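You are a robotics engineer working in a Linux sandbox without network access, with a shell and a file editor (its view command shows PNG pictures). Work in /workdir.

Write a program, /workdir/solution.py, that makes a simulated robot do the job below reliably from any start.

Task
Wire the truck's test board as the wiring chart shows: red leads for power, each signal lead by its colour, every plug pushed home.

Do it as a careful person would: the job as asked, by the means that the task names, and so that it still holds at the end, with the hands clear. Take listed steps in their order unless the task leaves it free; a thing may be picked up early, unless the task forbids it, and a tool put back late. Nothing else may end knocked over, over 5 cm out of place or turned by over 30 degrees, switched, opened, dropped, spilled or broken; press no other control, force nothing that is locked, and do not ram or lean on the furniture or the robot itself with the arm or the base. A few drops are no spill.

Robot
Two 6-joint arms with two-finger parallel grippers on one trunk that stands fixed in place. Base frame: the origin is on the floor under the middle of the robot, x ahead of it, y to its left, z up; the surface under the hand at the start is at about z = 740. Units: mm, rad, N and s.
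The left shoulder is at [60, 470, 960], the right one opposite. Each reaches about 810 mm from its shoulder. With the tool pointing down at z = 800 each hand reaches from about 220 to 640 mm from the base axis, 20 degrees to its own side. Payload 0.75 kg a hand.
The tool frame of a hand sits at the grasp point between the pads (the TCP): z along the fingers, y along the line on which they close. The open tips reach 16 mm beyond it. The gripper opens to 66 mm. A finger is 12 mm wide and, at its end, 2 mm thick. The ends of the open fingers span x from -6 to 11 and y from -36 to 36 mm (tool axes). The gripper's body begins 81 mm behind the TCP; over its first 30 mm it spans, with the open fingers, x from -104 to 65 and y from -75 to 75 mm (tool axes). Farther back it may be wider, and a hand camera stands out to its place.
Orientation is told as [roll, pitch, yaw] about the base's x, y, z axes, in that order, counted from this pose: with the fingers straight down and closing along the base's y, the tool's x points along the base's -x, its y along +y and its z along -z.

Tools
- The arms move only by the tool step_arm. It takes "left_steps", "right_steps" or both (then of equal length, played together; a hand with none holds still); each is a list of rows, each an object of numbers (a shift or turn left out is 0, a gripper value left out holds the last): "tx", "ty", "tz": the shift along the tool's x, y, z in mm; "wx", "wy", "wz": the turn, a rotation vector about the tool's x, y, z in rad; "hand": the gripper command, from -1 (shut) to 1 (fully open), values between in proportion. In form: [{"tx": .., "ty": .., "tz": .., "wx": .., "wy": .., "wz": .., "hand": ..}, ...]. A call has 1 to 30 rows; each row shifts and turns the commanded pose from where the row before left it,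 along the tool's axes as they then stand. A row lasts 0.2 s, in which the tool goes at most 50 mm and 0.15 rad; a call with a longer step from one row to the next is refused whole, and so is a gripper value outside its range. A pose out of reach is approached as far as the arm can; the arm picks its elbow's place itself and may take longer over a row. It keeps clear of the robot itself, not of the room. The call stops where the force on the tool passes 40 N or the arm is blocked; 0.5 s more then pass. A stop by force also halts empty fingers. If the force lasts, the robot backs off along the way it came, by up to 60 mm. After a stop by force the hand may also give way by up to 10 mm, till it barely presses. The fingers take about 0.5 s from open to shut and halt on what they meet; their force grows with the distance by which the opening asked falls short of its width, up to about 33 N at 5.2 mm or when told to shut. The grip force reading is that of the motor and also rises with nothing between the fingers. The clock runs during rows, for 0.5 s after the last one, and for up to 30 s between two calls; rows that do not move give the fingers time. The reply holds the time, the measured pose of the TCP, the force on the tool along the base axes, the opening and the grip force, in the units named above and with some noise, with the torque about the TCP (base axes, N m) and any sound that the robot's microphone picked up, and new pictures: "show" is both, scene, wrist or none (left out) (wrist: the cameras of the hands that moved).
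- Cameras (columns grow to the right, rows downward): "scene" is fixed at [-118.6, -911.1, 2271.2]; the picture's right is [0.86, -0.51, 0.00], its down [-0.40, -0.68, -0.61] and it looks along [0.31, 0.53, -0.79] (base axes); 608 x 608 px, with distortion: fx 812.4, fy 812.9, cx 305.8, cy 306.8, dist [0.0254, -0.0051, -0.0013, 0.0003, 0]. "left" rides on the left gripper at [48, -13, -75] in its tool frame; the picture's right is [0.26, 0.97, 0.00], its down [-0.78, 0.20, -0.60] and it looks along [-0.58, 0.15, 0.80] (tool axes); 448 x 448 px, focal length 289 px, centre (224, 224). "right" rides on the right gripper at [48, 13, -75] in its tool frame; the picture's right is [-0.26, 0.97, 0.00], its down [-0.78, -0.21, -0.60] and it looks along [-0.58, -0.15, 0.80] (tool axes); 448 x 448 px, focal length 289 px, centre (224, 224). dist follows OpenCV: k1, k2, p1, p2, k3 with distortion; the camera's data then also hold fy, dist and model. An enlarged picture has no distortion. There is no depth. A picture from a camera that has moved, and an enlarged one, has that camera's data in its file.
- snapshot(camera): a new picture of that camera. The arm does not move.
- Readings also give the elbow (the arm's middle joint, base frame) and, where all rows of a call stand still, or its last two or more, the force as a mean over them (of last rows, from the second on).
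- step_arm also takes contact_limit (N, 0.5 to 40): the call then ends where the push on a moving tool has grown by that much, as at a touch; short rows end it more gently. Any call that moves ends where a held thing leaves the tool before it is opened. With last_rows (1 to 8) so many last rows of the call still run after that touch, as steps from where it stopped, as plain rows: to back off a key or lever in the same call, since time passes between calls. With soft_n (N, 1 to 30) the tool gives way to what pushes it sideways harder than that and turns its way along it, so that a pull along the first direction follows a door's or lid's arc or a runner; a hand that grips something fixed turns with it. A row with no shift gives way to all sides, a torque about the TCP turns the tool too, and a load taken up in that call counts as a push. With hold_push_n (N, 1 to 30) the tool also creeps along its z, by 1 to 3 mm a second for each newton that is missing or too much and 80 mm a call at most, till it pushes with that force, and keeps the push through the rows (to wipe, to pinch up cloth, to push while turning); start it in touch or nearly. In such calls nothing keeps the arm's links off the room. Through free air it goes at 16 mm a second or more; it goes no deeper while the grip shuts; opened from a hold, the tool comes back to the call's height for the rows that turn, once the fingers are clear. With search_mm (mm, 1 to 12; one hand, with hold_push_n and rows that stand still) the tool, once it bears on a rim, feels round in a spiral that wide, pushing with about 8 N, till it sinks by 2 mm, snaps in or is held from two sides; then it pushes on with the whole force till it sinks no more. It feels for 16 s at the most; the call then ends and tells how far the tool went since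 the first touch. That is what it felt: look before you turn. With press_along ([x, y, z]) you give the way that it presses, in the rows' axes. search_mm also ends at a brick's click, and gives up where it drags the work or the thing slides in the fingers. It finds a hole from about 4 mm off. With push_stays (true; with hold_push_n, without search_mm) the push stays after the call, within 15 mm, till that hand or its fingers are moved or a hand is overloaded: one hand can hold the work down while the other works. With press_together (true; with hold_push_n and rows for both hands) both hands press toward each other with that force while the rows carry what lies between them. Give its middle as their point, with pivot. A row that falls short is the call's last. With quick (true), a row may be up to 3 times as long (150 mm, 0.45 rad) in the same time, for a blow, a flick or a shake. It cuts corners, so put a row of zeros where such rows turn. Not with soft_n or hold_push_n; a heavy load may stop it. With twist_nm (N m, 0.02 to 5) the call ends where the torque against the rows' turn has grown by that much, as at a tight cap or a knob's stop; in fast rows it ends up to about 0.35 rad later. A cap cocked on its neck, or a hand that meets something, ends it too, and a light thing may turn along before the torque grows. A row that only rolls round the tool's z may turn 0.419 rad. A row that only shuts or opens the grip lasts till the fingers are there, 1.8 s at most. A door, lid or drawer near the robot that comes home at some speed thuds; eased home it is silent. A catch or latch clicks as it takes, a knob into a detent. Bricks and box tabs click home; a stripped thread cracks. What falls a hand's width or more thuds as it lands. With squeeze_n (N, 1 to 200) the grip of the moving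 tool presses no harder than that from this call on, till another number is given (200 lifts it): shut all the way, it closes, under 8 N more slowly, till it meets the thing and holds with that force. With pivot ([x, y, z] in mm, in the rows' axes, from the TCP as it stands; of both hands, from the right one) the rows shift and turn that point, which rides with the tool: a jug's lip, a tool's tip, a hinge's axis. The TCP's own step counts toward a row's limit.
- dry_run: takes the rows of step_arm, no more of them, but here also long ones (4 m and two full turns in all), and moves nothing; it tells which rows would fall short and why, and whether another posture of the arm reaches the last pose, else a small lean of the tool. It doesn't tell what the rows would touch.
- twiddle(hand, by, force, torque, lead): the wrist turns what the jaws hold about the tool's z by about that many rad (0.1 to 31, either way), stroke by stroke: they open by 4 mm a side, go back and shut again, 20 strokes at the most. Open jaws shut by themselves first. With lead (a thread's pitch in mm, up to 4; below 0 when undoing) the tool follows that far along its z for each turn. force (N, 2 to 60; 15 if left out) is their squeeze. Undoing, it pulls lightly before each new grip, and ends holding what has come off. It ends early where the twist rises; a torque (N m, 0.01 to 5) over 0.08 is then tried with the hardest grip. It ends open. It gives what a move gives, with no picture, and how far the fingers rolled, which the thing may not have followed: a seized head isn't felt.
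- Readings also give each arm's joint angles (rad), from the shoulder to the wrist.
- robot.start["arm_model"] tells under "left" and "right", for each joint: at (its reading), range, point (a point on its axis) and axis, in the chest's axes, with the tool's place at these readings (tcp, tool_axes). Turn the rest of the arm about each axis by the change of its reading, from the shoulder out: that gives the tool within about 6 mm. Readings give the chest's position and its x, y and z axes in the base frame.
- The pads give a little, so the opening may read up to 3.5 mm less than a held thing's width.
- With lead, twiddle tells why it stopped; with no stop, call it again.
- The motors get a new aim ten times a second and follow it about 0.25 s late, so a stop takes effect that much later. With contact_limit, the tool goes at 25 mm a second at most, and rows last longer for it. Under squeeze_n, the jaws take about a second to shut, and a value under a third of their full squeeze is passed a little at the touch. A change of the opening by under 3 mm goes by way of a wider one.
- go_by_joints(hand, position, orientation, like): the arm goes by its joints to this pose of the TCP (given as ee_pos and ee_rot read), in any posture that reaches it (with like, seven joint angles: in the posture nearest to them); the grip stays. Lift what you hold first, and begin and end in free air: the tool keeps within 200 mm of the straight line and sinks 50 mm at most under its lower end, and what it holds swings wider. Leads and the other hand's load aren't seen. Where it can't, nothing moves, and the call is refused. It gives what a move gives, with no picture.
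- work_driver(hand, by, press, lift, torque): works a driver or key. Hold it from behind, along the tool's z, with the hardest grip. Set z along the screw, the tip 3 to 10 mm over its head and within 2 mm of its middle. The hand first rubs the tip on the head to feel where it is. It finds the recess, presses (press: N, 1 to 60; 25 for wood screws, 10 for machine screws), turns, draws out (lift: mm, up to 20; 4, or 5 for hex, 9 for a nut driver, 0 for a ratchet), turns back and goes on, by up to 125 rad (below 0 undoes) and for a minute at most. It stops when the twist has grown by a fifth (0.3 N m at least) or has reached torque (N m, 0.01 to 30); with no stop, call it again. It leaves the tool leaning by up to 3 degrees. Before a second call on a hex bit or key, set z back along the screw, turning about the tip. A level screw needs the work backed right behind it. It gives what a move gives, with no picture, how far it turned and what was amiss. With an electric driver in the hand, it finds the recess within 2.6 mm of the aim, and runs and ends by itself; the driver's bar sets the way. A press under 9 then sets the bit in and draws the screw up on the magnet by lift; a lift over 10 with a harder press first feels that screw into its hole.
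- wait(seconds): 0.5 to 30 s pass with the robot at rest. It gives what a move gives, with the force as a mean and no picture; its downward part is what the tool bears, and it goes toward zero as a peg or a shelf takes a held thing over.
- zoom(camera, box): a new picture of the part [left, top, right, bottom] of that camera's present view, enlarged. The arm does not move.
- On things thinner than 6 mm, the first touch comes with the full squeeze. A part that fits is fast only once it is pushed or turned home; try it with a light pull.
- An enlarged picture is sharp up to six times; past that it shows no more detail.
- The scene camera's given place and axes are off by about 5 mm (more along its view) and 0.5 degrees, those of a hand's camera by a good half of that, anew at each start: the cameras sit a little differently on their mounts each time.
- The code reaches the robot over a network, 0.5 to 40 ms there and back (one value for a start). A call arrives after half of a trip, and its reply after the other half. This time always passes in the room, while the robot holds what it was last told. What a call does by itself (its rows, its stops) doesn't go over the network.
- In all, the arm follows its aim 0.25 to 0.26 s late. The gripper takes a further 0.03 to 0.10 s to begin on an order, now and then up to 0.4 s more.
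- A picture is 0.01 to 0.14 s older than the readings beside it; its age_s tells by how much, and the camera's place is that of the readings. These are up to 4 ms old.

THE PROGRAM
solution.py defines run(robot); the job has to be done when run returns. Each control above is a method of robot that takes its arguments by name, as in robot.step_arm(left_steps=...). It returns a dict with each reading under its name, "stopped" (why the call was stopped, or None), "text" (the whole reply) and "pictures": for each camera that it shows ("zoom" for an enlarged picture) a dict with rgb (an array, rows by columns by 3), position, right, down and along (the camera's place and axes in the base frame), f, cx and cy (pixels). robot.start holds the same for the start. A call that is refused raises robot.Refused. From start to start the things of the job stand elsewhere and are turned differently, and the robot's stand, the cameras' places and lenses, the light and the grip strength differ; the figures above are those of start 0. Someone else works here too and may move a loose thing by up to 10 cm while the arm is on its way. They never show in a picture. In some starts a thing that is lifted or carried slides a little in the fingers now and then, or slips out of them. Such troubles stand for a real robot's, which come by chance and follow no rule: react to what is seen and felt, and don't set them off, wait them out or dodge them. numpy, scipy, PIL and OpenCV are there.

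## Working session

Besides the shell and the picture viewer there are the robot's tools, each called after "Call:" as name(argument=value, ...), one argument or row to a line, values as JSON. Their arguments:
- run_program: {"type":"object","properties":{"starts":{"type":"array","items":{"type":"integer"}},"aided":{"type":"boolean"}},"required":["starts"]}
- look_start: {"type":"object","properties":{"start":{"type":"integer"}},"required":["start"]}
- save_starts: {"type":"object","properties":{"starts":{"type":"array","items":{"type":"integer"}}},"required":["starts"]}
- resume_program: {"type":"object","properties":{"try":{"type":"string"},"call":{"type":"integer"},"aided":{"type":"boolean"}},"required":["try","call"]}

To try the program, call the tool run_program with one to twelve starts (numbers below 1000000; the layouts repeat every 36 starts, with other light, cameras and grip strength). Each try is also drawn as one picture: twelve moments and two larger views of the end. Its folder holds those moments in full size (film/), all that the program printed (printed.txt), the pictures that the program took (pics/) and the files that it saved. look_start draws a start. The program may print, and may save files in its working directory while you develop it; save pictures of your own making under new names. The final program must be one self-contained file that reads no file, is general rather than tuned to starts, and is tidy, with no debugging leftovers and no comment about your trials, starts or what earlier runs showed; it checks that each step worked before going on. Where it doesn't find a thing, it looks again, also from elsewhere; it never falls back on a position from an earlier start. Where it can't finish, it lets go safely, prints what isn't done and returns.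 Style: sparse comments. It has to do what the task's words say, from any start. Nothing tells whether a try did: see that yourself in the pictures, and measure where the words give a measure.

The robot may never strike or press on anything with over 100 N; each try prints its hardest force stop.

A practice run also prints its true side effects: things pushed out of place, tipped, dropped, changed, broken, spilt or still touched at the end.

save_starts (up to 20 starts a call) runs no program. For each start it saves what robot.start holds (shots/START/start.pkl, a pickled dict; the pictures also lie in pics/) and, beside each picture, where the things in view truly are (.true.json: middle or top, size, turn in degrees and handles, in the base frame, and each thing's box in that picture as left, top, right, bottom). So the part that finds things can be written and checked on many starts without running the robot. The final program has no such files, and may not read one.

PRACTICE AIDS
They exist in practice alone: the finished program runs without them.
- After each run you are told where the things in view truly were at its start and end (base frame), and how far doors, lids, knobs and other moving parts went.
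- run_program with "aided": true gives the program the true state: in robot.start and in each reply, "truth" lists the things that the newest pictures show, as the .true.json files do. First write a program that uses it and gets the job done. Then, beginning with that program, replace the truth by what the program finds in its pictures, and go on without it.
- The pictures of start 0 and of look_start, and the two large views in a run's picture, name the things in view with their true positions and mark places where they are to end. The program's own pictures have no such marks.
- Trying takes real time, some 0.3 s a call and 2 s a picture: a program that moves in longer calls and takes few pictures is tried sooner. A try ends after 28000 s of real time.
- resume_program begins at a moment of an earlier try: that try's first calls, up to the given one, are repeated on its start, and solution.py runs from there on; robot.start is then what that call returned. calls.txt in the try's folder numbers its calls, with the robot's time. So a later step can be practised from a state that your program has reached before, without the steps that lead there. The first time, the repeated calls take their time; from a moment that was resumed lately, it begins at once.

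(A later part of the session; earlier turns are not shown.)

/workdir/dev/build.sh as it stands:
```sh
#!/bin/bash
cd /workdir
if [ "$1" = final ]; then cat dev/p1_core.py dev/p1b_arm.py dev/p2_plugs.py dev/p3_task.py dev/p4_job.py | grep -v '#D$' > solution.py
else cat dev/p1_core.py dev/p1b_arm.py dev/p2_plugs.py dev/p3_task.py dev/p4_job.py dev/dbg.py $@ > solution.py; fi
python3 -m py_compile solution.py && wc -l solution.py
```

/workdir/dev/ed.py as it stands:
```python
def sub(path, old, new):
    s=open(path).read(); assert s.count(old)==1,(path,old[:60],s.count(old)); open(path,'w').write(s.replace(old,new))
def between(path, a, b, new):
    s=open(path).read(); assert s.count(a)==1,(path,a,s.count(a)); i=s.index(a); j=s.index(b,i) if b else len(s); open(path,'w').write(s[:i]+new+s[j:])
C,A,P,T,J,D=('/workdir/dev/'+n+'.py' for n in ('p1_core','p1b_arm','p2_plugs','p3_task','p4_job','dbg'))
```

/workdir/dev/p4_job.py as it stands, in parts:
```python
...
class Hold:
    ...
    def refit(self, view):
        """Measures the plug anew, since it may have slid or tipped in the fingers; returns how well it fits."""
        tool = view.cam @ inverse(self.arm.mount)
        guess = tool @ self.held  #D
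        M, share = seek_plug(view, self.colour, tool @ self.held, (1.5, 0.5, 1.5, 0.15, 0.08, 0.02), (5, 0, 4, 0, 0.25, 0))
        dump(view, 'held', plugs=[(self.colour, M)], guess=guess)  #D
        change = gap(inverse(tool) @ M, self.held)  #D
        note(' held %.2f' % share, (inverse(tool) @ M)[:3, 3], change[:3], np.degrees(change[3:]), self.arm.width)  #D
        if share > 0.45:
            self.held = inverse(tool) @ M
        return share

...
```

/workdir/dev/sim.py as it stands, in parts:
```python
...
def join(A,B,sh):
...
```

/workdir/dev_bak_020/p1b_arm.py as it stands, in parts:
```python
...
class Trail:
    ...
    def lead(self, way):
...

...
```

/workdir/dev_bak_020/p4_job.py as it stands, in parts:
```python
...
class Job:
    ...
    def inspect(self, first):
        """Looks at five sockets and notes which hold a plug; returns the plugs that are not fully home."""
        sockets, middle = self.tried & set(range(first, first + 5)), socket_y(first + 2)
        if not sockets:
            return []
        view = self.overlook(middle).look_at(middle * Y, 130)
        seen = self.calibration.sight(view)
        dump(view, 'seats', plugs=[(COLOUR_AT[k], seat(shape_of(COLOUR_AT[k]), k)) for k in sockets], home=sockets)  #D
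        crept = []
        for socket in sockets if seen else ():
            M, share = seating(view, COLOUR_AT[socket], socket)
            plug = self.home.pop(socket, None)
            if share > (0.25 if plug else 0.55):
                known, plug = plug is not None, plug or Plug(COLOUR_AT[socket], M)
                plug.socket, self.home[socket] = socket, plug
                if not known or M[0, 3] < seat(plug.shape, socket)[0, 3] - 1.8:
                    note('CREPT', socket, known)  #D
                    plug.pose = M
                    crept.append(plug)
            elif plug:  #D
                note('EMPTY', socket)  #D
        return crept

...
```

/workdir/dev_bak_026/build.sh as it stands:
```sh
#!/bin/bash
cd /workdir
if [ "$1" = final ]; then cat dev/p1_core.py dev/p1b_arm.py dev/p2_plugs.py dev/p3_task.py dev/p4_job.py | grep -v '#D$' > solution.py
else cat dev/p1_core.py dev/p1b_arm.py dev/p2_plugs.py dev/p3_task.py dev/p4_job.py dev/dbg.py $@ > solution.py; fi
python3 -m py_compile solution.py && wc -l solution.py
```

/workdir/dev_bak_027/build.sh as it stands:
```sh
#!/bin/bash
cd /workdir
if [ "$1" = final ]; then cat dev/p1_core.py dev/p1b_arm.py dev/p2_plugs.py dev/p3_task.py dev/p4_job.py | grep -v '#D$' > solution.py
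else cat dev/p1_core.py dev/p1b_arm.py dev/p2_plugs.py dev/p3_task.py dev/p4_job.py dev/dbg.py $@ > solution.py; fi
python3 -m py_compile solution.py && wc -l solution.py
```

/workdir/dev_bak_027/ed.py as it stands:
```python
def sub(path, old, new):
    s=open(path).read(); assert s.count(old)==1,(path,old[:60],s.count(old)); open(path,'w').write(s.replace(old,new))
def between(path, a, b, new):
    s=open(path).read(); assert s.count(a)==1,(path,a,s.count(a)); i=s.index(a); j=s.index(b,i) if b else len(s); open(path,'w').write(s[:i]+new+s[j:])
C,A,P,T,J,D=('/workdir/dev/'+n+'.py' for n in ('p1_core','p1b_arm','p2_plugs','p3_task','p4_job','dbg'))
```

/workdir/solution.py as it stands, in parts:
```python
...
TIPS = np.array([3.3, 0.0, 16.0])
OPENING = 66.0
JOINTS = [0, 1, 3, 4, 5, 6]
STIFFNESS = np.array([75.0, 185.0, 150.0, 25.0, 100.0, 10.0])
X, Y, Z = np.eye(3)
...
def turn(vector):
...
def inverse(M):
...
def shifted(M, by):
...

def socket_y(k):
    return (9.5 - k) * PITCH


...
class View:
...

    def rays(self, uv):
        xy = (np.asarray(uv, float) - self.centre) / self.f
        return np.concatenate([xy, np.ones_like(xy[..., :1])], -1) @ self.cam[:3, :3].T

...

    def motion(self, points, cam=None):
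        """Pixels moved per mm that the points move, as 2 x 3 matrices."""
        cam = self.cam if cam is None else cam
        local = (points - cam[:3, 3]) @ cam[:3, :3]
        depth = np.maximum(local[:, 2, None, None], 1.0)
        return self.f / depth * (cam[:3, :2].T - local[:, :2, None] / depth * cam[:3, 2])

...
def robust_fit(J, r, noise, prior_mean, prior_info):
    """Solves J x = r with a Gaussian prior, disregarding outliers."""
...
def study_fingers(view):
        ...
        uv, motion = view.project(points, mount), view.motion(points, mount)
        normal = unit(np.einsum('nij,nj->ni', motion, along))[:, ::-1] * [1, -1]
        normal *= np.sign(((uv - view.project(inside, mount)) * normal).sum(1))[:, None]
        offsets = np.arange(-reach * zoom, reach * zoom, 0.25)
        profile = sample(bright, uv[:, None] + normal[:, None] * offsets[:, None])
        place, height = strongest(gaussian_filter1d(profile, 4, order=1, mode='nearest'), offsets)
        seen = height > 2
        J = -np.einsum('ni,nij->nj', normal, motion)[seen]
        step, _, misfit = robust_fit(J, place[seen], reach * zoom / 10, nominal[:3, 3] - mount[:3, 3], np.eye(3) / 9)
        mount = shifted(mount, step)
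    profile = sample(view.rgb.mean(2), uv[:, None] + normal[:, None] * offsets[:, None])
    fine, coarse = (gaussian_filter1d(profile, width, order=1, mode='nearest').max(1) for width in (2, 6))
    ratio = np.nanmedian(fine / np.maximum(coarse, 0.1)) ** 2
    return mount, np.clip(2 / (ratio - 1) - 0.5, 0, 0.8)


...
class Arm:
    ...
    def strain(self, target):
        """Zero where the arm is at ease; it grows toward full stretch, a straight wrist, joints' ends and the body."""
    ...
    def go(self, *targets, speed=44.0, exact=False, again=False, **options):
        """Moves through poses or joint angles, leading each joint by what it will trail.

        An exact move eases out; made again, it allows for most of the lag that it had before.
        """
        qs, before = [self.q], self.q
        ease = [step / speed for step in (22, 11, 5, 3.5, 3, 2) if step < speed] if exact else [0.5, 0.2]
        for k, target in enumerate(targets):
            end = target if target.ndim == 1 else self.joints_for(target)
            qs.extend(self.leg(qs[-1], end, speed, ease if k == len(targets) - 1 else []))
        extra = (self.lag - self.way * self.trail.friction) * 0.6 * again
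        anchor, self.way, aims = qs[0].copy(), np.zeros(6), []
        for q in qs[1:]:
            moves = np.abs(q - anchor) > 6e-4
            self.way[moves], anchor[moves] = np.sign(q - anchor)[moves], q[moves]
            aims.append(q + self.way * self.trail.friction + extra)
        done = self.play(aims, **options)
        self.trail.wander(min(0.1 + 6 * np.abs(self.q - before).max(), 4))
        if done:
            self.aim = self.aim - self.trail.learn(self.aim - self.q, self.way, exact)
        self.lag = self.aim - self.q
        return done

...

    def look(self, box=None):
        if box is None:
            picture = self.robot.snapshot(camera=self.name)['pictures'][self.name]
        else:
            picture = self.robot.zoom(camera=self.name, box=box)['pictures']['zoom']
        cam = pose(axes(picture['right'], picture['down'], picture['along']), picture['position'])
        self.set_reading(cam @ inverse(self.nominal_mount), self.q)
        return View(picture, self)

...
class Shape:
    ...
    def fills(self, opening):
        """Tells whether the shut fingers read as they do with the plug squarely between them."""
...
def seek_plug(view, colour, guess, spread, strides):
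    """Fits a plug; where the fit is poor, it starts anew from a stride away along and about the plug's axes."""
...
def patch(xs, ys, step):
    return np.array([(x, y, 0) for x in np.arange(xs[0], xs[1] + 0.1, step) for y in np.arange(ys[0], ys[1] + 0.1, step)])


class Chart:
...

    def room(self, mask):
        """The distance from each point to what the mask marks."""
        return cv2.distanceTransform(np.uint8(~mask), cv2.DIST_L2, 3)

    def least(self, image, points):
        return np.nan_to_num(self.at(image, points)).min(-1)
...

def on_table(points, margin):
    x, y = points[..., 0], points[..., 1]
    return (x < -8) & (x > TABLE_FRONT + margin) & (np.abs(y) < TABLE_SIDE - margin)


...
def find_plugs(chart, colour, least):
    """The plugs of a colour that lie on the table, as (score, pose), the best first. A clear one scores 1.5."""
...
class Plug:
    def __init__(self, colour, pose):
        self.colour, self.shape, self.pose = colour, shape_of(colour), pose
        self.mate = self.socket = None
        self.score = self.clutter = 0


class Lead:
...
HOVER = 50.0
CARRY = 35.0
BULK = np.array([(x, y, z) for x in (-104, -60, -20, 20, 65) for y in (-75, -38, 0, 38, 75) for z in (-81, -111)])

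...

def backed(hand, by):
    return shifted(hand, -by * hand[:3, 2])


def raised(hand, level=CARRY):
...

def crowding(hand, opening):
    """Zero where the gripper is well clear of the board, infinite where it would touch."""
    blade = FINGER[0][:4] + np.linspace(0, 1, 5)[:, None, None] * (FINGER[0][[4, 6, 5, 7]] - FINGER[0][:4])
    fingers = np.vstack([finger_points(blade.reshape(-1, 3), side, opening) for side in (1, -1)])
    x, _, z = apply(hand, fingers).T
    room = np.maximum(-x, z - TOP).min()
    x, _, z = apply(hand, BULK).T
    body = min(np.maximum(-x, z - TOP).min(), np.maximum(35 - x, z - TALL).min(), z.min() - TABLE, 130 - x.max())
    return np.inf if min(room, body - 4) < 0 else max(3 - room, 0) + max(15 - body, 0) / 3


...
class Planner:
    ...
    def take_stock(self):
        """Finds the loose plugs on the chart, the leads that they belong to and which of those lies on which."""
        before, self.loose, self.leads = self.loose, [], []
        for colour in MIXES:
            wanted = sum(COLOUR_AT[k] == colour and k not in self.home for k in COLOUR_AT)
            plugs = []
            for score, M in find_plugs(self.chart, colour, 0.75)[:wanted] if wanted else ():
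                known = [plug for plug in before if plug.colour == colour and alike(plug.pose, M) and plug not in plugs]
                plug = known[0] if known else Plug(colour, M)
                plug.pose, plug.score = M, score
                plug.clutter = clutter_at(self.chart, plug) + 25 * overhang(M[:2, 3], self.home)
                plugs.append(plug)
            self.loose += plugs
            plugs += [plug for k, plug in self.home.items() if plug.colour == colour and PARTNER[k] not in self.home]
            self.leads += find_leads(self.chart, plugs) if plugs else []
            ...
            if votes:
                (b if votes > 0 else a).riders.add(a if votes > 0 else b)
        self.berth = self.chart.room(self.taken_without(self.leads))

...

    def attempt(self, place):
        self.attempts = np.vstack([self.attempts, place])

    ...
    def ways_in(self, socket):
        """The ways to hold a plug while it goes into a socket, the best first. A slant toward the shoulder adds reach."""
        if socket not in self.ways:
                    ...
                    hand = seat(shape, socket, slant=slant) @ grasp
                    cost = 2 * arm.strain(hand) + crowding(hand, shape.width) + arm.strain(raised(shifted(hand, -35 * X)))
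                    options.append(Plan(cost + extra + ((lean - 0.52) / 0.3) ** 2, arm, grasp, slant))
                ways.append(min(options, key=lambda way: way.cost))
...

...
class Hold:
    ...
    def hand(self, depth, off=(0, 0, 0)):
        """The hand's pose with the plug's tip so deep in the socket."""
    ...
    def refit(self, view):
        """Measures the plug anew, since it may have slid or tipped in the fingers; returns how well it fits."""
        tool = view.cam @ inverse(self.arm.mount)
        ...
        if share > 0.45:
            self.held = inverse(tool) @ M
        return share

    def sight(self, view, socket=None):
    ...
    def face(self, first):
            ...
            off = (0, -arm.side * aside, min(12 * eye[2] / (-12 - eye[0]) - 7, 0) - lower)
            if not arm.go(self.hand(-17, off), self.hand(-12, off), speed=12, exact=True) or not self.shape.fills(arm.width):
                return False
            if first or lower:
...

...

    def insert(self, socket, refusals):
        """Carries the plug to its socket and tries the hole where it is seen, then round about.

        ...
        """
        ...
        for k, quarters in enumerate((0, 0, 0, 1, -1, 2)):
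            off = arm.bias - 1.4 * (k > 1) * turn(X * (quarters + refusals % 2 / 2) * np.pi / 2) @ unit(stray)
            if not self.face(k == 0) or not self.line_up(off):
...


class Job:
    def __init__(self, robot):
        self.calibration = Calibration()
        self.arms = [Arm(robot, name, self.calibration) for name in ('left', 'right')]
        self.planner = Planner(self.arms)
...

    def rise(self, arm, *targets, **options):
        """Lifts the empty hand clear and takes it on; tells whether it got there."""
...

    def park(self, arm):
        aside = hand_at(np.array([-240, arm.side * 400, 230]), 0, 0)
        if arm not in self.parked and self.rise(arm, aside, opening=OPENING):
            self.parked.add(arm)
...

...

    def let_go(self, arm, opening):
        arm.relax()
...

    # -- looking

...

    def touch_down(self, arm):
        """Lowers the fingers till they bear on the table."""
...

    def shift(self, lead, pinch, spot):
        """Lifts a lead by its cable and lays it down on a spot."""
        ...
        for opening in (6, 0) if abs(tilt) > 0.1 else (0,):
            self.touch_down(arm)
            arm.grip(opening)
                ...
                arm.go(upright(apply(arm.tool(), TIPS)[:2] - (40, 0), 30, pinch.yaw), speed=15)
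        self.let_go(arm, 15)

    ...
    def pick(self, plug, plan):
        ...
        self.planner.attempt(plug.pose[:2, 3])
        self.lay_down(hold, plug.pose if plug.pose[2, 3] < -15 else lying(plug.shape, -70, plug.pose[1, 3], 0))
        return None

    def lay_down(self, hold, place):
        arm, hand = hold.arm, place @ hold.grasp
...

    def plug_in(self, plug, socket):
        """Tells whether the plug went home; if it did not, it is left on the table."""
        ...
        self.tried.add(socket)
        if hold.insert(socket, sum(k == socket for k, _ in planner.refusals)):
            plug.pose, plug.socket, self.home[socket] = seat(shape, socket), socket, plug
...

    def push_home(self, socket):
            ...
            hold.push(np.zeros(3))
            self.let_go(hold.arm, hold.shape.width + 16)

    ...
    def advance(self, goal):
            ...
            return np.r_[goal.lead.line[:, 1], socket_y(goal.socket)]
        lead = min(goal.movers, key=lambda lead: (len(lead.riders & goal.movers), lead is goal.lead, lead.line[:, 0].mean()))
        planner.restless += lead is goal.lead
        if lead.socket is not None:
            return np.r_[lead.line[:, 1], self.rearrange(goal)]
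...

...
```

```bash
cd /workdir; cat > /tmp/e2.py <<'E'
import sys; sys.path.insert(0,'/workdir/dev')
from ed import *
sub(J,"def insert(self, socket, refusals):","def insert(self, socket):")
sub(J,"turn(X * (quarters + refusals % 2 / 2) * np.pi / 2)","turn(X * quarters * np.pi / 2)")
sub(J,"hold.insert(socket, sum(k == socket for k, _ in planner.refusals))","hold.insert(socket)")
sub(P,'''    return np.array([(x, y, 0) for x in np.arange(xs[0], xs[1] + 0.1, step) for y in np.arange(ys[0], ys[1] + 0.1, step)])
''','''    return np.array(list(itertools.product(*[np.arange(low, high + 0.1, step) for low, high in (xs, ys)], [0])))
''')
sub(T,'''"""The ways to hold a plug while it goes into a socket, the best first. A slant toward the shoulder adds reach."""''','''"""The ways to hold a plug as it goes into a socket, the best first. A slant toward the shoulder adds reach."""''')
sub(T,'''                    cost = 2 * arm.strain(hand) + crowding(hand, shape.width) + arm.strain(raised(shifted(hand, -35 * X)))
''','''                    before = raised(shifted(hand, -35 * X))
                    cost = 2 * arm.strain(hand) + crowding(hand, shape.width) + arm.strain(before)
''')
sub(J,'''        guess = tool @ self.held  #D
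        M, share = seek_plug(view, self.colour, tool @ self.held, (1.5, 0.5, 1.5, 0.15, 0.08, 0.02), (5, 0, 4, 0, 0.25, 0))
''','''        guess = tool @ self.held
        M, share = seek_plug(view, self.colour, guess, (1.5, 0.5, 1.5, 0.15, 0.08, 0.02), (5, 0, 4, 0, 0.25, 0))
''')
sub(J,'''        """Measures the plug anew, since it may have slid or tipped in the fingers; returns how well it fits."""''','''        """Measures the plug anew, since it may have slid or tipped in the fingers."""''')
sub(J,'''            self.held = inverse(tool) @ M
        return share
''','''            self.held = inverse(tool) @ M
''')
sub(J,'''            if not arm.go(self.hand(-17, off), self.hand(-12, off), speed=12, exact=True) or not self.shape.fills(arm.width):
''','''            done = arm.go(self.hand(-17, off), self.hand(-12, off), speed=12, exact=True)
            if not done or not self.shape.fills(arm.width):
''')
sub(J,'''        lead = min(goal.movers, key=lambda lead: (len(lead.riders & goal.movers), lead is goal.lead, lead.line[:, 0].mean()))
''','''        lead = min(goal.movers,
                   key=lambda mover: (len(mover.riders & goal.movers), mover is goal.lead, mover.line[:, 0].mean()))
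''')
sub(A,'''        qs, before = [self.q], self.q
''','''        qs, before = [self.q], self.q
''')
E
python3 /tmp/e2.py; dev/build.sh final; awk 'length>120{print FILENAME":"FNR": "length": "$0}' solution.py; grep -n "refit(" solution.py; cat > dev/lint.py <<'E'
import ast,sys,collections,builtins
src=open('/workdir/solution.py').read(); t=ast.parse(src)
loads=collections.Counter(n.id for n in ast.walk(t) if isinstance(n,ast.Name) and isinstance(n.ctx,ast.Load))
attrs=collections.Counter(n.attr for n in ast.walk(t) if isinstance(n,ast.Attribute) and isinstance(n.ctx,ast.Load))
defined=set(dir(builtins))
for n in ast.walk(t):
    if isinstance(n,(ast.FunctionDef,ast.ClassDef)):
        defined.add(n.name)
        if not loads[n.name] and not attrs[n.name] and not n.name.startswith('__'): print('unused def',n.name)
    if isinstance(n,ast.alias):
        defined.add(n.asname or n.name)
        if not loads[n.asname or n.name]: print('unused import',n.name)
    if isinstance(n,ast.arg): defined.add(n.arg)
    if isinstance(n,ast.ExceptHandler): defined.add(n.name)
    if isinstance(n,ast.Name) and isinstance(n.ctx,ast.Store): defined.add(n.id)
    if isinstance(n,ast.Attribute) and isinstance(n.ctx,ast.Store) and not attrs[n.attr]: print('unused attr',n.attr,n.lineno)
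    if isinstance(n,ast.FunctionDef):
        L={m.id for m in ast.walk(n) if isinstance(m,ast.Name) and isinstance(m.ctx,ast.Load)}
        for m in ast.walk(n):
            if isinstance(m,ast.Name) and isinstance(m.ctx,ast.Store) and m.id not in L and m.id!='_': print('unused local',n.name,m.id,m.lineno)
        for a in n.args.args:
            if a.arg not in L: print('unused arg',n.name,a.arg)
for n in t.body:
    if isinstance(n,ast.Assign):
        for m in ast.walk(n):
            if isinstance(m,ast.Name) and isinstance(m.ctx,ast.Store) and not loads[m.id]: print('unused const',m.id)
print('undefined',[k for k in loads if k not in defined])
E
python3 dev/lint.py
```

```text
1938 solution.py
1521:    def refit(self, view):
1545:            self.refit(view)
1823:        hold.refit(arm.look_at((arm.tool() @ hold.held)[:3, 3], 190))
unused local study_fingers misfit 249
unused def run
unused def on_level
unused arg room self
unused arg rise self
unused arg let_go self
unused arg touch_down self
unused attr score 1008
unused attr score 1268
unused const _
undefined []
```

```bash
cd /workdir; cat > /tmp/e3.py <<'E'
import sys,re; sys.path.insert(0,'/workdir/dev')
from ed import *
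sub(C,"step, _, misfit = robust_fit(J, place[seen], reach * zoom / 10, nominal[:3, 3] - mount[:3, 3], np.eye(3) / 9)\n        mount = shifted(mount, step)",
      "step = robust_fit(J, place[seen], reach * zoom / 10, nominal[:3, 3] - mount[:3, 3], np.eye(3) / 9)[0]\n        mount = shifted(mount, step)")
s=open(C).read(); i=s.index("    def rays(self, uv):"); j=s.index("    def motion(self")
blk=s[i:j]; s=s[:i]+''.join(l+'  #D\n' for l in blk.split('\n') if l.strip())+s[j:]; open(C,'w').write(s)
sub(P,"        self.score = self.clutter = 0\n","        self.clutter = 0\n        self.score = 0  #D\n")
sub(T,"            for score, M in find_plugs(self.chart, colour, 0.75)[:wanted] if wanted else ():","            for _, M in find_plugs(self.chart, colour, 0.75)[:wanted] if wanted else ():")
sub(T,"                plug.pose, plug.score = M, score\n","                plug.pose = M\n                plug.score = _  #D\n")
# room as a function
sub(P,'''    def room(self, mask):
        """The distance from each point to what the mask marks."""
        return cv2.distanceTransform(np.uint8(~mask), cv2.DIST_L2, 3)

''','')
sub(P,'''def on_table(points, margin):''','''def distances(mask):
    """The distance from each point to what the mask marks."""
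    return cv2.distanceTransform(np.uint8(~mask), cv2.DIST_L2, 3)


def on_table(points, margin):''')
s=open(T).read(); s=s.replace("self.chart.room(","distances(").replace("chart.room(","distances("); open(T,'w').write(s)
# hand helpers into Arm
s=open(J).read()
def cut(s,a,b):
    i=s.index(a); j=s.index(b,i); return s[:i]+s[j:], s[i:j]
s,rise=cut(s,"    def rise(self, arm","    def park(")
s,letgo=cut(s,"    def let_go(self, arm","    # -- looking")
s,touch=cut(s,"    def touch_down(self, arm","    def shift(")
blk=(rise+touch+letgo).replace("self, arm, ","self, ").replace("self, arm)","self)").replace("arm.","self.")
s=s.replace("self.rise(arm, ","arm.rise(").replace("self.let_go(arm, ","arm.let_go(").replace("self.let_go(hold.arm, ","hold.arm.let_go(").replace("self.touch_down(arm)","arm.touch_down()")
open(J,'w').write(s)
sub(A,"    def look(self, box=None):",blk+"    def look(self, box=None):")
s=open(T).read(); s,h=cut(s,"def backed(hand, by):","def crowding("); s=s.replace("CARRY = 35.0\n",""); open(T,'w').write(s)
sub(C,"def socket_y(k):",h+"def socket_y(k):"); sub(C,"OPENING = 66.0\n","OPENING = 66.0\nCARRY = 35.0\n")
E
python3 /tmp/e3.py; dev/build.sh final; awk 'length>120{print FILENAME":"FNR": "length": "$0}' solution.py; python3 dev/lint.py; grep -n "def rise" -A32 solution.py; dev/build.sh; python3 dev/sim.py 2,8 2>&1 | tail -5 | cut -c1-400
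```

```text
1931 solution.py
unused def run
unused arg lay_down self
unused const _
undefined []
683:    def rise(self, *targets, **options):
684-        """Lifts the empty hand clear and takes it on; tells whether it got there."""
685-        for _ in range(3):
686-            if self.go(raised(self.tool(), 70), *targets, **options):
687-                return True
688-            self.go(shifted(self.tool(), np.array([-15, 0, 15])), speed=10)
689-        return False
690-
691-    def touch_down(self):
692-        """Lowers the fingers till they bear on the table."""
693-        for _ in range(9):
694-            height = apply(self.tool(), TIPS)[2] - TABLE
695-            touches = self.force[2] > (9 if height > 0.9 else 4)
696-            if touches or height < -9 or not self.correct(-np.clip(height + 1.2, 1.8, 3) * Z):
697-                break
698-
699-    def let_go(self, opening):
700-        self.relax()
701-        self.grip(opening)
702-        self.go(backed(self.tool(), 40), speed=20)
703-
704-    def look(self, box=None):
705-        if box is None:
706-            picture = self.robot.snapshot(camera=self.name)['pictures'][self.name]
707-        else:
708-            picture = self.robot.zoom(camera=self.name, box=box)['pictures']['zoom']
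709-        cam = pose(axes(picture['right'], picture['down'], picture['along']), picture['position'])
710-        self.set_reading(cam @ inverse(self.nominal_mount), self.q)
711-        return View(picture, self)
712-
713-    def look_at(self, point, size):
714-        """An enlarged picture, `size` pixels of the whole view wide, around a point."""
715-        local = apply(inverse(self.tool() @ self.mount), point)
2046 solution.py
2 x587 home 20 shifts 7 [ 2.  5. 39.] (20/10 r3) 5 1 3 0 2 4 pur 16 19 yel 6 8 gre* 18 15 blu 14 bla bla 17 10 13 12 11 yel*[13] 7<10> 9<12>
8 x586 home 20 shifts 7 [ 2.  4. 38.] (20/10 r1) 3 0 6 8 pur 16 19 yel 2 4 5 1<6> yel*[14] 7<10> 9<10> gre* 15 18 blu bla 10 13 17 14 pur* 11 12
```

```bash
cd /workdir; cat > /tmp/e4.py <<'E'
import sys,re; sys.path.insert(0,'/workdir/dev')
from ed import *
s=open(J).read()
i=s.index("    def lay_down(self, hold, place):"); j=s.index("    def plug_in(",i); blk=s[i:j]; s=s[:i]+s[j:]
blk=blk.replace("self, hold, place","self, place").replace("hold.","self.")
s=s.replace("self.lay_down(hold, ","hold.lay_down(").replace("\n\nclass Job:","\n"+blk.rstrip('\n')+"\n\n\nclass Job:")
open(J,'w').write(s)
E
python3 /tmp/e4.py; dev/build.sh final; python3 dev/lint.py; grep -n "def lay_down" -B6 -A14 solution.py;  grep -n "lay_down" solution.py; dev/build.sh
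```

```text
1931 solution.py
unused def run
unused const _
undefined []
1612-                return True
1613-            stray += (self.tip() - off) * (0, 1, 1) * (k < 2)
1614-            arm.relax()
1615-            arm.go(shifted(arm.tool(), -(self.tip()[0] + 14) * X), speed=8)
1616-        return False
1617-
1618:    def lay_down(self, place):
1619-        arm, hand = self.arm, place @ self.grasp
1620-        hand = shifted(hand, np.clip(place[2, 3] - (hand @ self.held)[2, 3], 1.5, 8) * Z)
1621-        if arm.width > 0.5:
1622-            arm.go(shifted(arm.tool(), -15 * X * (apply(arm.tool(), TIPS)[0] > -45)), speed=10)
1623-            if arm.go(raised(arm.tool()), raised(hand), shifted(hand, 12 * Z), speed=35, exact=True):
1624-                arm.go(hand, speed=6)
1625-        arm.let_go(self.shape.width + 10)
1626-
1627-
1628-class Job:
1629-    def __init__(self, robot):
1630-        self.calibration = Calibration()
1631-        self.arms = [Arm(robot, name, self.calibration) for name in ('left', 'right')]
1632-        self.planner = Planner(self.arms)
1618:    def lay_down(self, place):
1829:        hold.lay_down(plug.pose if plug.pose[2, 3] < -15 else lying(plug.shape, -70, plug.pose[1, 3], 0))
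1848:        hold.lay_down(place)
1873:            hold.lay_down(place)
2046 solution.py
```

Call:
run_program(
  starts=[30,31,32,33,34,35,37,38,44,50,54,64],
)

```text
start 30: the program ran to its end; ended at 1437 s after 951 calls; force stops 1, the hardest at 40 N; side effects: none; picture: runs/028_start30/film.png
truly, at the start (base frame, mm): red power lead middle [467.0, 307.0, 743.0]; power plug middle [561.0, 324.0, 744.0], turned -93.0 degrees; power plug middle [559.0, 282.0, 744.0], turned -93.0 degrees; red power lead middle [480.0, 105.0, 747.0]; power plug middle [539.0, 179.0, 744.0], turned -53.0 degrees; power plug middle [565.0, 145.0, 744.0], turned -52.0 degrees; red power lead middle [372.0, 192.0, 743.0]; power plug middle [466.0, 179.0, 744.0], turned -111.0 degrees; power plug middle [452.0, 140.0, 744.0], turned -111.0 degrees; red power lead middle [344.0, 54.0, 743.0]; power plug middle [429.0, 97.0, 744.0], turned -76.0 degrees; power plug middle [439.0, 56.0, 744.0], turned -76.0 degrees; red power lead middle [403.0, 16.0, 743.0]; power plug middle [496.0, 44.0, 744.0], turned -96.0 degrees; power plug middle [492.0, 3.0, 744.0], turned -96.0 degrees; black signal lead middle [462.0, -316.0, 742.0]
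truly, at the end (base frame, mm): red power lead middle [487.0, 276.0, 758.0]; power plug middle [575.0, 339.0, 772.0], turned -90.0 degrees; power plug middle [575.0, 213.0, 772.0], turned -90.0 degrees; red power lead middle [491.0, 213.0, 762.0]; power plug middle [575.0, 297.0, 772.0], turned -90.0 degrees; power plug middle [575.0, 129.0, 772.0], turned -90.0 degrees; red power lead middle [484.0, 3.0, 761.0]; power plug middle [574.0, 45.0, 773.0], turned -90.0 degrees; red power lead middle [484.0, 213.0, 758.0]; power plug middle [574.0, 255.0, 772.0], turned -90.0 degrees; power plug middle [575.0, 171.0, 772.0], turned -90.0 degrees; red power lead middle [485.0, 35.0, 759.0]; power plug middle [575.0, 87.0, 772.0], turned -90.0 degrees; black signal lead middle [488.0, -142.0, 758.0]; black signal plug middle [577.0, -207.0, 772.0], turned -90.0 degrees; purple signal lead middle [483.0, -147.0, 756.0]
real 1575 s, cpu 161 s, sim 1437 s, 951 calls, home 20

start 31: the program ran to its end; ended at 1048 s after 716 calls; force stops 0; side effects: none; picture: runs/028_start31/film.png
truly, at the start (base frame, mm): red power lead middle [407.0, 444.0, 743.0]; power plug middle [502.0, 453.0, 744.0], turned -98.0 degrees; power plug middle [496.0, 412.0, 744.0], turned -97.0 degrees; red power lead middle [403.0, 363.0, 743.0]; power plug middle [498.0, 355.0, 744.0], turned -108.0 degrees; power plug middle [484.0, 315.0, 744.0], turned -108.0 degrees; red power lead middle [403.0, 112.0, 743.0]; power plug middle [495.0, 136.0, 744.0], turned -87.0 degrees; power plug middle [497.0, 94.0, 744.0], turned -87.0 degrees; red power lead middle [262.0, 52.0, 743.0]; power plug middle [354.0, 76.0, 744.0], turned -88.0 degrees; power plug middle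 [356.0, 34.0, 744.0], turned -88.0 degrees; red power lead middle [372.0, 33.0, 744.0]; power plug middle [468.0, 40.0, 744.0], turned -103.0 degrees; power plug middle [458.0, -1.0, 744.0], turned -103.0 degrees; black signal lead middle [401.0, -222.0, 742.0]
truly, at the end (base frame, mm): red power lead middle [434.0, 55.0, 759.0]; power plug middle [524.0, 95.0, 772.0], turned -90.0 degrees; power plug middle [524.0, 11.0, 772.0], turned -91.0 degrees; red power lead middle [437.0, 326.0, 758.0]; power plug middle [524.0, 389.0, 772.0], turned -90.0 degrees; power plug middle [524.0, 263.0, 772.0], turned -90.0 degrees; red power lead middle [434.0, 264.0, 758.0]; power plug middle [524.0, 305.0, 772.0], turned -90.0 degrees; power plug middle [524.0, 221.0, 772.0], turned -90.0 degrees; red power lead middle [434.0, 95.0, 758.0]; power plug middle [524.0, 137.0, 772.0], turned -90.0 degrees; power plug middle [524.0, 53.0, 772.0], turned -90.0 degrees; red power lead middle [441.0, 260.0, 762.0]; power plug middle [524.0, 347.0, 772.0], turned -90.0 degrees; power plug middle [524.0, 179.0, 772.0], turned -90.0 degrees; blue signal lead middle [437.0, -268.0, 758.0]
real 1222 s, cpu 119 s, sim 1048 s, 716 calls, home 20

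start 32: the program ran to its end; ended at 2625 s after 1516 calls; force stops 2, the hardest at 44 N; side effects: none; picture: runs/028_start32/film.png
truly, at the start (base frame, mm): red power lead middle [359.0, 399.0, 743.0]; power plug middle [454.0, 401.0, 744.0], turned -102.0 degrees; power plug middle [445.0, 360.0, 744.0], turned -102.0 degrees; red power lead middle [355.0, 281.0, 743.0]; power plug middle [445.0, 269.0, 744.0], turned -101.0 degrees; power plug middle [437.0, 228.0, 744.0], turned -101.0 degrees; red power lead middle [282.0, 196.0, 743.0]; power plug middle [366.0, 240.0, 744.0], turned -75.0 degrees; power plug middle [377.0, 199.0, 744.0], turned -75.0 degrees; red power lead middle [357.0, 39.0, 743.0]; power plug middle [453.0, 39.0, 744.0], turned -103.0 degrees; power plug middle [443.0, -2.0, 744.0], turned -103.0 degrees; red power lead middle [353.0, 121.0, 743.0]; power plug middle [435.0, 169.0, 744.0], turned -73.0 degrees; power plug middle [447.0, 129.0, 744.0], turned -73.0 degrees; black signal lead middle [351.0, -263.0, 742.0]
truly, at the end (base frame, mm): red power lead middle [387.0, 326.0, 758.0]; power plug middle [474.0, 389.0, 772.0], turned -90.0 degrees; power plug middle [474.0, 263.0, 772.0], turned -90.0 degrees; red power lead middle [386.0, 274.0, 758.0]; power plug middle [475.0, 305.0, 772.0], turned -90.0 degrees; power plug middle [475.0, 221.0, 772.0], turned -90.0 degrees; red power lead middle [282.0, 246.0, 751.0]; power plug middle [346.0, 332.0, 746.0], turned -44.0 degrees; power plug middle [294.0, 297.0, 750.0], turned 17.0 degrees; red power lead middle [283.0, -10.0, 765.0]; power plug middle [331.0, 80.0, 748.0], turned -64.0 degrees; power plug middle [337.0, -63.0, 750.0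], turned -22.0 degrees; red power lead middle [435.0, 113.0, 769.0]; power plug middle [475.0, 137.0, 772.0], turned -90.0 degrees; power plug middle [473.0, 54.0, 773.0], turned -94.0 degrees; black signal lead middle [390.0, -79.0, 754.0]
dev time cap
Not done: the red lead between sockets 2 and 6, counted from the left.
Not done: the red lead between sockets 8 and 10, counted from the left.
real 2826 s, cpu 520 s, sim 2625 s, 1516 calls, home 16

start 33: the program ran to its end; ended at 1087 s after 731 calls; force stops 0; side effects: none; picture: runs/028_start33/film.png
truly, at the start (base frame, mm): red power lead middle [407.0, 285.0, 743.0]; power plug middle [468.0, 357.0, 744.0], turned -53.0 degrees; power plug middle [494.0, 324.0, 744.0], turned -53.0 degrees; red power lead middle [401.0, 223.0, 745.0]; power plug middle [488.0, 211.0, 744.0], turned -98.0 degrees; power plug middle [482.0, 169.0, 744.0], turned -98.0 degrees; red power lead middle [330.0, 206.0, 743.0]; power plug middle [424.0, 219.0, 744.0], turned -95.0 degrees; power plug middle [421.0, 177.0, 744.0], turned -95.0 degrees; red power lead middle [306.0, 103.0, 743.0]; power plug middle [395.0, 139.0, 744.0], turned -81.0 degrees; power plug middle [401.0, 97.0, 744.0], turned -81.0 degrees; red power lead middle [302.0, 31.0, 743.0]; power plug middle [393.0, 59.0, 744.0], turned -86.0 degrees; power plug middle [396.0, 17.0, 744.0], turned -86.0 degrees; black signal lead middle [398.0, -103.0, 742.0]
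truly, at the end (base frame, mm): red power lead middle [434.0, 95.0, 760.0]; power plug middle [525.0, 137.0, 772.0], turned -90.0 degrees; power plug middle [525.0, 53.0, 772.0], turned -90.0 degrees; red power lead middle [438.0, 339.0, 762.0]; power plug middle [525.0, 389.0, 772.0], turned -90.0 degrees; power plug middle [525.0, 263.0, 772.0], turned -90.0 degrees; red power lead middle [442.0, 263.0, 758.0]; power plug middle [525.0, 347.0, 772.0], turned -90.0 degrees; power plug middle [525.0, 179.0, 772.0], turned -90.0 degrees; red power lead middle [434.0, 264.0, 757.0]; power plug middle [525.0, 305.0, 772.0], turned -90.0 degrees; power plug middle [524.0, 221.0, 772.0], turned -90.0 degrees; red power lead middle [434.0, 53.0, 757.0]; power plug middle [524.0, 95.0, 772.0], turned -90.0 degrees; power plug middle [524.0, 11.0, 772.0], turned -90.0 degrees; black signal lead middle [436.0, -94.0, 757.0]
real 1285 s, cpu 134 s, sim 1087 s, 731 calls, home 20

start 34: the program ran to its end; ended at 1273 s after 871 calls; force stops 1, the hardest at 40 N; side effects: none; picture: runs/028_start34/film.png
truly, at the start (base frame, mm): red power lead middle [400.0, 354.0, 743.0]; power plug middle [486.0, 395.0, 744.0], turned -77.0 degrees; power plug middle [495.0, 354.0, 744.0], turned -77.0 degrees; red power lead middle [396.0, 244.0, 743.0]; power plug middle [484.0, 279.0, 744.0], turned -81.0 degrees; power plug middle [490.0, 238.0, 744.0], turned -81.0 degrees; red power lead middle [267.0, 105.0, 743.0]; power plug middle [348.0, 154.0, 744.0], turned -72.0 degrees; power plug middle [361.0, 114.0, 744.0], turned -72.0 degrees; red power lead middle [407.0, 115.0, 743.0]; power plug middle [479.0, 180.0, 744.0], turned -85.0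 degrees; power plug middle [483.0, 138.0, 744.0], turned -85.0 degrees; red power lead middle [339.0, -28.0, 743.0]; power plug middle [431.0, -2.0, 745.0], turned -87.0 degrees; power plug middle [433.0, -44.0, 744.0], turned -87.0 degrees; black signal lead middle [266.0, -269.0, 743.0]
truly, at the end (base frame, mm): red power lead middle [434.0, 5.0, 759.0]; power plug middle [525.0, 45.0, 772.0], turned -90.0 degrees; power plug middle [524.0, -39.0, 772.0], turned -90.0 degrees; red power lead middle [437.0, 277.0, 757.0]; power plug middle [525.0, 339.0, 772.0], turned -90.0 degrees; power plug middle [525.0, 213.0, 772.0], turned -90.0 degrees; red power lead middle [442.0, 211.0, 759.0]; power plug middle [525.0, 297.0, 772.0], turned -90.0 degrees; power plug middle [525.0, 129.0, 772.0], turned -90.0 degrees; red power lead middle [443.0, 15.0, 761.0]; power plug middle [524.0, 87.0, 772.0], turned -90.0 degrees; power plug middle [523.0, 3.0, 773.0], turned -91.0 degrees; red power lead middle [434.0, 214.0, 760.0]; power plug middle [524.0, 255.0, 772.0], turned -90.0 degrees; power plug middle [525.0, 171.0, 772.0], turned -90.0 degrees; black signal lead middle [441.0, -131.0, 756.0]
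real 1469 s, cpu 136 s, sim 1273 s, 871 calls, home 20

start 35: the program ran to its end; ended at 1105 s after 742 calls; force stops 0; side effects: none; picture: runs/028_start35/film.png
truly, at the start (base frame, mm): red power lead middle [261.0, 358.0, 743.0]; power plug middle [347.0, 398.0, 744.0], turned -78.0 degrees; power plug middle [356.0, 357.0, 744.0], turned -78.0 degrees; red power lead middle [428.0, 207.0, 743.0]; power plug middle [502.0, 176.0, 744.0], turned -100.0 degrees; power plug middle [495.0, 135.0, 744.0], turned -100.0 degrees; red power lead middle [291.0, 218.0, 743.0]; power plug middle [386.0, 207.0, 744.0], turned -109.0 degrees; power plug middle [372.0, 167.0, 744.0], turned -109.0 degrees; red power lead middle [335.0, 132.0, 743.0]; power plug middle [434.0, 141.0, 744.0], turned -95.0 degrees; power plug middle [421.0, 101.0, 744.0], turned -93.0 degrees; red power lead middle [358.0, 47.0, 743.0]; power plug middle [454.0, 41.0, 744.0], turned -106.0 degrees; power plug middle [441.0, 1.0, 744.0], turned -108.0 degrees; black signal lead middle [325.0, -258.0, 742.0]
truly, at the end (base frame, mm): red power lead middle [436.0, 326.0, 759.0]; power plug middle [525.0, 389.0, 772.0], turned -90.0 degrees; power plug middle [524.0, 263.0, 772.0], turned -90.0 degrees; red power lead middle [441.0, 288.0, 758.0]; power plug middle [524.0, 305.0, 772.0], turned -90.0 degrees; power plug middle [525.0, 221.0, 772.0], turned -90.0 degrees; red power lead middle [441.0, 263.0, 762.0]; power plug middle [525.0, 347.0, 772.0], turned -90.0 degrees; power plug middle [525.0, 179.0, 772.0], turned -90.0 degrees; red power lead middle [434.0, 95.0, 758.0]; power plug middle [525.0, 137.0, 772.0], turned -90.0 degrees; power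 plug middle [525.0, 53.0, 772.0], turned -90.0 degrees; red power lead middle [434.0, 53.0, 760.0]; power plug middle [524.0, 95.0, 771.0], turned -90.0 degrees; power plug middle [524.0, 11.0, 773.0], turned -90.0 degrees; black signal lead middle [437.0, -92.0, 756.0]
real 1297 s, cpu 116 s, sim 1105 s, 742 calls, home 20

start 37: the program ran to its end; ended at 1000 s after 686 calls; force stops 0; side effects: none; picture: runs/028_start37/film.png
truly, at the start (base frame, mm): red power lead middle [393.0, 367.0, 743.0]; power plug middle [484.0, 397.0, 744.0], turned -85.0 degrees; power plug middle [488.0, 355.0, 744.0], turned -85.0 degrees; red power lead middle [382.0, 223.0, 743.0]; power plug middle [465.0, 259.0, 744.0], turned -68.0 degrees; power plug middle [480.0, 219.0, 744.0], turned -68.0 degrees; red power lead middle [289.0, 147.0, 743.0]; power plug middle [381.0, 170.0, 745.0], turned -89.0 degrees; power plug middle [383.0, 128.0, 744.0], turned -89.0 degrees; red power lead middle [397.0, 163.0, 743.0]; power plug middle [492.0, 163.0, 744.0], turned -103.0 degrees; power plug middle [483.0, 122.0, 744.0], turned -103.0 degrees; red power lead middle [328.0, -71.0, 743.0]; power plug middle [396.0, -4.0, 745.0], turned -58.0 degrees; power plug middle [418.0, -40.0, 745.0], turned -58.0 degrees; black signal lead middle [424.0, -189.0, 742.0]
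truly, at the end (base frame, mm): red power lead middle [434.0, 2.0, 760.0]; power plug middle [524.0, 45.0, 772.0], turned -90.0 degrees; power plug middle [524.0, -39.0, 773.0], turned -90.0 degrees; red power lead middle [438.0, 285.0, 757.0]; power plug middle [525.0, 339.0, 772.0], turned -90.0 degrees; power plug middle [525.0, 213.0, 772.0], turned -90.0 degrees; red power lead middle [434.0, 213.0, 760.0]; power plug middle [525.0, 255.0, 772.0], turned -90.0 degrees; power plug middle [525.0, 171.0, 772.0], turned -90.0 degrees; red power lead middle [441.0, 213.0, 759.0]; power plug middle [525.0, 297.0, 772.0], turned -90.0 degrees; power plug middle [524.0, 129.0, 772.0], turned -90.0 degrees; red power lead middle [434.0, 45.0, 758.0]; power plug middle [525.0, 87.0, 772.0], turned -90.0 degrees; power plug middle [525.0, 3.0, 772.0], turned -90.0 degrees; black signal lead middle [437.0, -143.0, 756.0]
real 1182 s, cpu 115 s, sim 1000 s, 686 calls, home 20

start 38: the program ran to its end; ended at 1273 s after 854 calls; force stops 0; side effects: none; picture: runs/028_start38/film.png
truly, at the start (base frame, mm): red power lead middle [332.0, 303.0, 743.0]; power plug middle [416.0, 349.0, 744.0], turned -74.0 degrees; power plug middle [427.0, 308.0, 744.0], turned -74.0 degrees; red power lead middle [475.0, 191.0, 743.0]; power plug middle [545.0, 199.0, 744.0], turned -61.0 degrees; power plug middle [565.0, 162.0, 744.0], turned -61.0 degrees; red power lead middle [328.0, 140.0, 744.0]; power plug middle [411.0, 176.0, 744.0], turned -82.0 degrees; power plug middle [426.0, 141.0, 744.0], turned -80.0 degrees; red power lead middle [323.0, 88.0, 744.0]; power plug middle [413.0, 75.0, 745.0], turned -114.0 degrees; power plug middle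 [407.0, 37.0, 745.0], turned -112.0 degrees; red power lead middle [433.0, 35.0, 743.0]; power plug middle [525.0, 58.0, 744.0], turned -89.0 degrees; power plug middle [526.0, 16.0, 744.0], turned -89.0 degrees; black signal lead middle [459.0, -177.0, 742.0]
truly, at the end (base frame, mm): red power lead middle [487.0, 276.0, 758.0]; power plug middle [575.0, 339.0, 772.0], turned -90.0 degrees; power plug middle [575.0, 213.0, 772.0], turned -90.0 degrees; red power lead middle [497.0, 225.0, 757.0]; power plug middle [575.0, 297.0, 772.0], turned -90.0 degrees; power plug middle [575.0, 129.0, 772.0], turned -90.0 degrees; red power lead middle [484.0, 2.0, 759.0]; power plug middle [574.0, 45.0, 772.0], turned -90.0 degrees; red power lead middle [484.0, 211.0, 759.0]; power plug middle [575.0, 255.0, 772.0], turned -90.0 degrees; power plug middle [574.0, 171.0, 772.0], turned -90.0 degrees; red power lead middle [484.0, 46.0, 758.0]; power plug middle [574.0, 87.0, 772.0], turned -90.0 degrees; power plug middle [574.0, 3.0, 772.0], turned -91.0 degrees; black signal lead middle [491.0, -140.0, 757.0]; black signal plug middle [577.0, -207.0, 772.0], turned -90.0 degrees
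real 1466 s, cpu 138 s, sim 1273 s, 854 calls, home 20

start 44: the program ran to its end; ended at 1136 s after 752 calls; force stops 0; side effects: none; picture: runs/028_start44/film.png
truly, at the start (base frame, mm): red power lead middle [440.0, 352.0, 743.0]; power plug middle [523.0, 398.0, 744.0], turned -74.0 degrees; power plug middle [535.0, 358.0, 744.0], turned -74.0 degrees; red power lead middle [315.0, 213.0, 743.0]; power plug middle [403.0, 249.0, 744.0], turned -81.0 degrees; power plug middle [410.0, 208.0, 744.0], turned -81.0 degrees; red power lead middle [421.0, 176.0, 743.0]; power plug middle [516.0, 197.0, 744.0], turned -98.0 degrees; power plug middle [511.0, 155.0, 744.0], turned -98.0 degrees; red power lead middle [465.0, 33.0, 743.0]; power plug middle [546.0, 82.0, 744.0], turned -71.0 degrees; power plug middle [559.0, 43.0, 744.0], turned -71.0 degrees; red power lead middle [342.0, -28.0, 743.0]; power plug middle [436.0, -14.0, 744.0], turned -94.0 degrees; power plug middle [433.0, -56.0, 744.0], turned -94.0 degrees; black signal lead middle [420.0, -264.0, 742.0]
truly, at the end (base frame, mm): red power lead middle [487.0, 276.0, 758.0]; power plug middle [575.0, 339.0, 772.0], turned -90.0 degrees; power plug middle [575.0, 213.0, 772.0], turned -90.0 degrees; red power lead middle [484.0, 213.0, 758.0]; power plug middle [575.0, 255.0, 772.0], turned -90.0 degrees; power plug middle [574.0, 171.0, 772.0], turned -90.0 degrees; red power lead middle [491.0, 209.0, 762.0]; power plug middle [575.0, 297.0, 772.0], turned -90.0 degrees; power plug middle [575.0, 129.0, 772.0], turned -90.0 degrees; red power lead middle [484.0, 45.0, 758.0]; power plug middle [574.0, 87.0, 772.0], turned -90.0 degrees; power plug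 middle [574.0, 3.0, 773.0], turned -91.0 degrees; red power lead middle [484.0, 3.0, 760.0]; power plug middle [575.0, 45.0, 772.0], turned -90.0 degrees; power plug middle [575.0, -39.0, 772.0], turned -90.0 degrees; black signal lead middle [487.0, -148.0, 756.0]
real 1268 s, cpu 122 s, sim 1136 s, 752 calls, home 20

start 50: the program ran to its end; ended at 1115 s after 738 calls; force stops 0; side effects: none; picture: runs/028_start50/film.png
truly, at the start (base frame, mm): red power lead middle [249.0, 310.0, 743.0]; power plug middle [342.0, 331.0, 744.0], turned -90.0 degrees; power plug middle [342.0, 289.0, 744.0], turned -90.0 degrees; red power lead middle [356.0, 309.0, 745.0]; power plug middle [447.0, 327.0, 744.0], turned -90.0 degrees; power plug middle [448.0, 285.0, 744.0], turned -90.0 degrees; red power lead middle [326.0, 231.0, 743.0]; power plug middle [421.0, 236.0, 744.0], turned -100.0 degrees; power plug middle [414.0, 195.0, 744.0], turned -100.0 degrees; red power lead middle [319.0, 139.0, 744.0]; power plug middle [414.0, 141.0, 745.0], turned -102.0 degrees; power plug middle [406.0, 103.0, 745.0], turned -99.0 degrees; red power lead middle [391.0, 145.0, 743.0]; power plug middle [477.0, 184.0, 744.0], turned -81.0 degrees; power plug middle [487.0, 142.0, 744.0], turned -77.0 degrees; black signal lead middle [289.0, -259.0, 742.0]
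truly, at the end (base frame, mm): red power lead middle [437.0, 326.0, 758.0]; power plug middle [525.0, 389.0, 772.0], turned -90.0 degrees; power plug middle [525.0, 263.0, 772.0], turned -90.0 degrees; red power lead middle [441.0, 264.0, 760.0]; power plug middle [525.0, 347.0, 772.0], turned -90.0 degrees; power plug middle [525.0, 179.0, 772.0], turned -90.0 degrees; red power lead middle [434.0, 263.0, 758.0]; power plug middle [525.0, 305.0, 772.0], turned -90.0 degrees; power plug middle [525.0, 221.0, 772.0], turned -90.0 degrees; red power lead middle [434.0, 53.0, 759.0]; power plug middle [524.0, 95.0, 772.0], turned -90.0 degrees; power plug middle [524.0, 11.0, 773.0], turned -90.0 degrees; red power lead middle [434.0, 95.0, 759.0]; power plug middle [525.0, 137.0, 772.0], turned -90.0 degrees; power plug middle [525.0, 53.0, 772.0], turned -90.0 degrees; black signal lead middle [437.0, -97.0, 758.0]
real 1304 s, cpu 156 s, sim 1115 s, 738 calls, home 20

start 54: the program ran to its end; ended at 1808 s after 1109 calls; force stops 0; side effects: none; picture: runs/028_start54/film.png
truly, at the start (base frame, mm): red power lead middle [306.0, 342.0, 745.0]; power plug middle [400.0, 359.0, 745.0], turned -93.0 degrees; power plug middle [398.0, 317.0, 745.0], turned -92.0 degrees; red power lead middle [369.0, 334.0, 743.0]; power plug middle [460.0, 307.0, 744.0], turned -118.0 degrees; power plug middle [440.0, 270.0, 744.0], turned -119.0 degrees; red power lead middle [263.0, 184.0, 743.0]; power plug middle [358.0, 172.0, 744.0], turned -110.0 degrees; power plug middle [343.0, 133.0, 744.0], turned -110.0 degrees; red power lead middle [254.0, 82.0, 743.0]; power plug middle [349.0, 91.0, 744.0], turned -98.0 degrees; power plug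 middle [343.0, 49.0, 744.0], turned -98.0 degrees; red power lead middle [353.0, -22.0, 745.0]; power plug middle [446.0, -44.0, 745.0], turned -117.0 degrees; power plug middle [427.0, -82.0, 744.0], turned -116.0 degrees; black signal lead middle [347.0, -335.0, 743.0]
truly, at the end (base frame, mm): red power lead middle [385.0, 208.0, 758.0]; power plug middle [474.0, 255.0, 772.0], turned -90.0 degrees; power plug middle [475.0, 171.0, 772.0], turned -90.0 degrees; red power lead middle [387.0, 275.0, 758.0]; power plug middle [475.0, 339.0, 772.0], turned -90.0 degrees; power plug middle [475.0, 213.0, 772.0], turned -90.0 degrees; red power lead middle [392.0, 209.0, 764.0]; power plug middle [474.0, 129.0, 772.0], turned 90.0 degrees; power plug middle [475.0, 297.0, 772.0], turned 90.0 degrees; red power lead middle [386.0, 8.0, 759.0]; power plug middle [475.0, 45.0, 772.0], turned -90.0 degrees; power plug middle [475.0, -39.0, 772.0], turned -90.0 degrees; red power lead middle [384.0, 42.0, 758.0]; power plug middle [474.0, 87.0, 772.0], turned -90.0 degrees; power plug middle [474.0, 3.0, 772.0], turned -90.0 degrees; black signal lead middle [389.0, -136.0, 753.0]
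real 2041 s, cpu 280 s, sim 1808 s, 1109 calls, home 20

start 64: the program ran to its end; ended at 1265 s after 832 calls; force stops 1, the hardest at 40 N; side effects: none; picture: runs/028_start64/film.png
truly, at the start (base frame, mm): red power lead middle [448.0, 182.0, 743.0]; power plug middle [533.0, 225.0, 744.0], turned -76.0 degrees; power plug middle [543.0, 184.0, 744.0], turned -76.0 degrees; red power lead middle [311.0, 260.0, 743.0]; power plug middle [406.0, 255.0, 744.0], turned -106.0 degrees; power plug middle [394.0, 214.0, 744.0], turned -106.0 degrees; red power lead middle [367.0, 153.0, 744.0]; power plug middle [457.0, 186.0, 745.0], turned -83.0 degrees; power plug middle [462.0, 144.0, 744.0], turned -83.0 degrees; red power lead middle [409.0, 74.0, 744.0]; power plug middle [504.0, 83.0, 745.0], turned -98.0 degrees; power plug middle [497.0, 42.0, 745.0], turned -97.0 degrees; red power lead middle [372.0, -29.0, 743.0]; power plug middle [464.0, -2.0, 744.0], turned -88.0 degrees; power plug middle [466.0, -44.0, 744.0], turned -84.0 degrees; black signal lead middle [473.0, -205.0, 742.0]
truly, at the end (base frame, mm): red power lead middle [484.0, 214.0, 757.0]; power plug middle [575.0, 255.0, 772.0], turned -90.0 degrees; power plug middle [575.0, 171.0, 772.0], turned -90.0 degrees; red power lead middle [486.0, 276.0, 759.0]; power plug middle [575.0, 339.0, 772.0], turned -90.0 degrees; power plug middle [575.0, 213.0, 772.0], turned -90.0 degrees; red power lead middle [484.0, 4.0, 762.0]; power plug middle [574.0, 45.0, 772.0], turned -90.0 degrees; power plug middle [574.0, -39.0, 774.0], turned -91.0 degrees; red power lead middle [491.0, 213.0, 763.0]; power plug middle [575.0, 297.0, 772.0], turned -90.0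 degrees; power plug middle [575.0, 129.0, 772.0], turned -90.0 degrees; red power lead middle [484.0, 44.0, 758.0]; power plug middle [574.0, 3.0, 772.0], turned -90.0 degrees; black signal lead middle [487.0, -143.0, 756.0]; black signal plug middle [577.0, -81.0, 772.0], turned -90.0 degrees
real 1487 s, cpu 144 s, sim 1265 s, 832 calls, home 20
```

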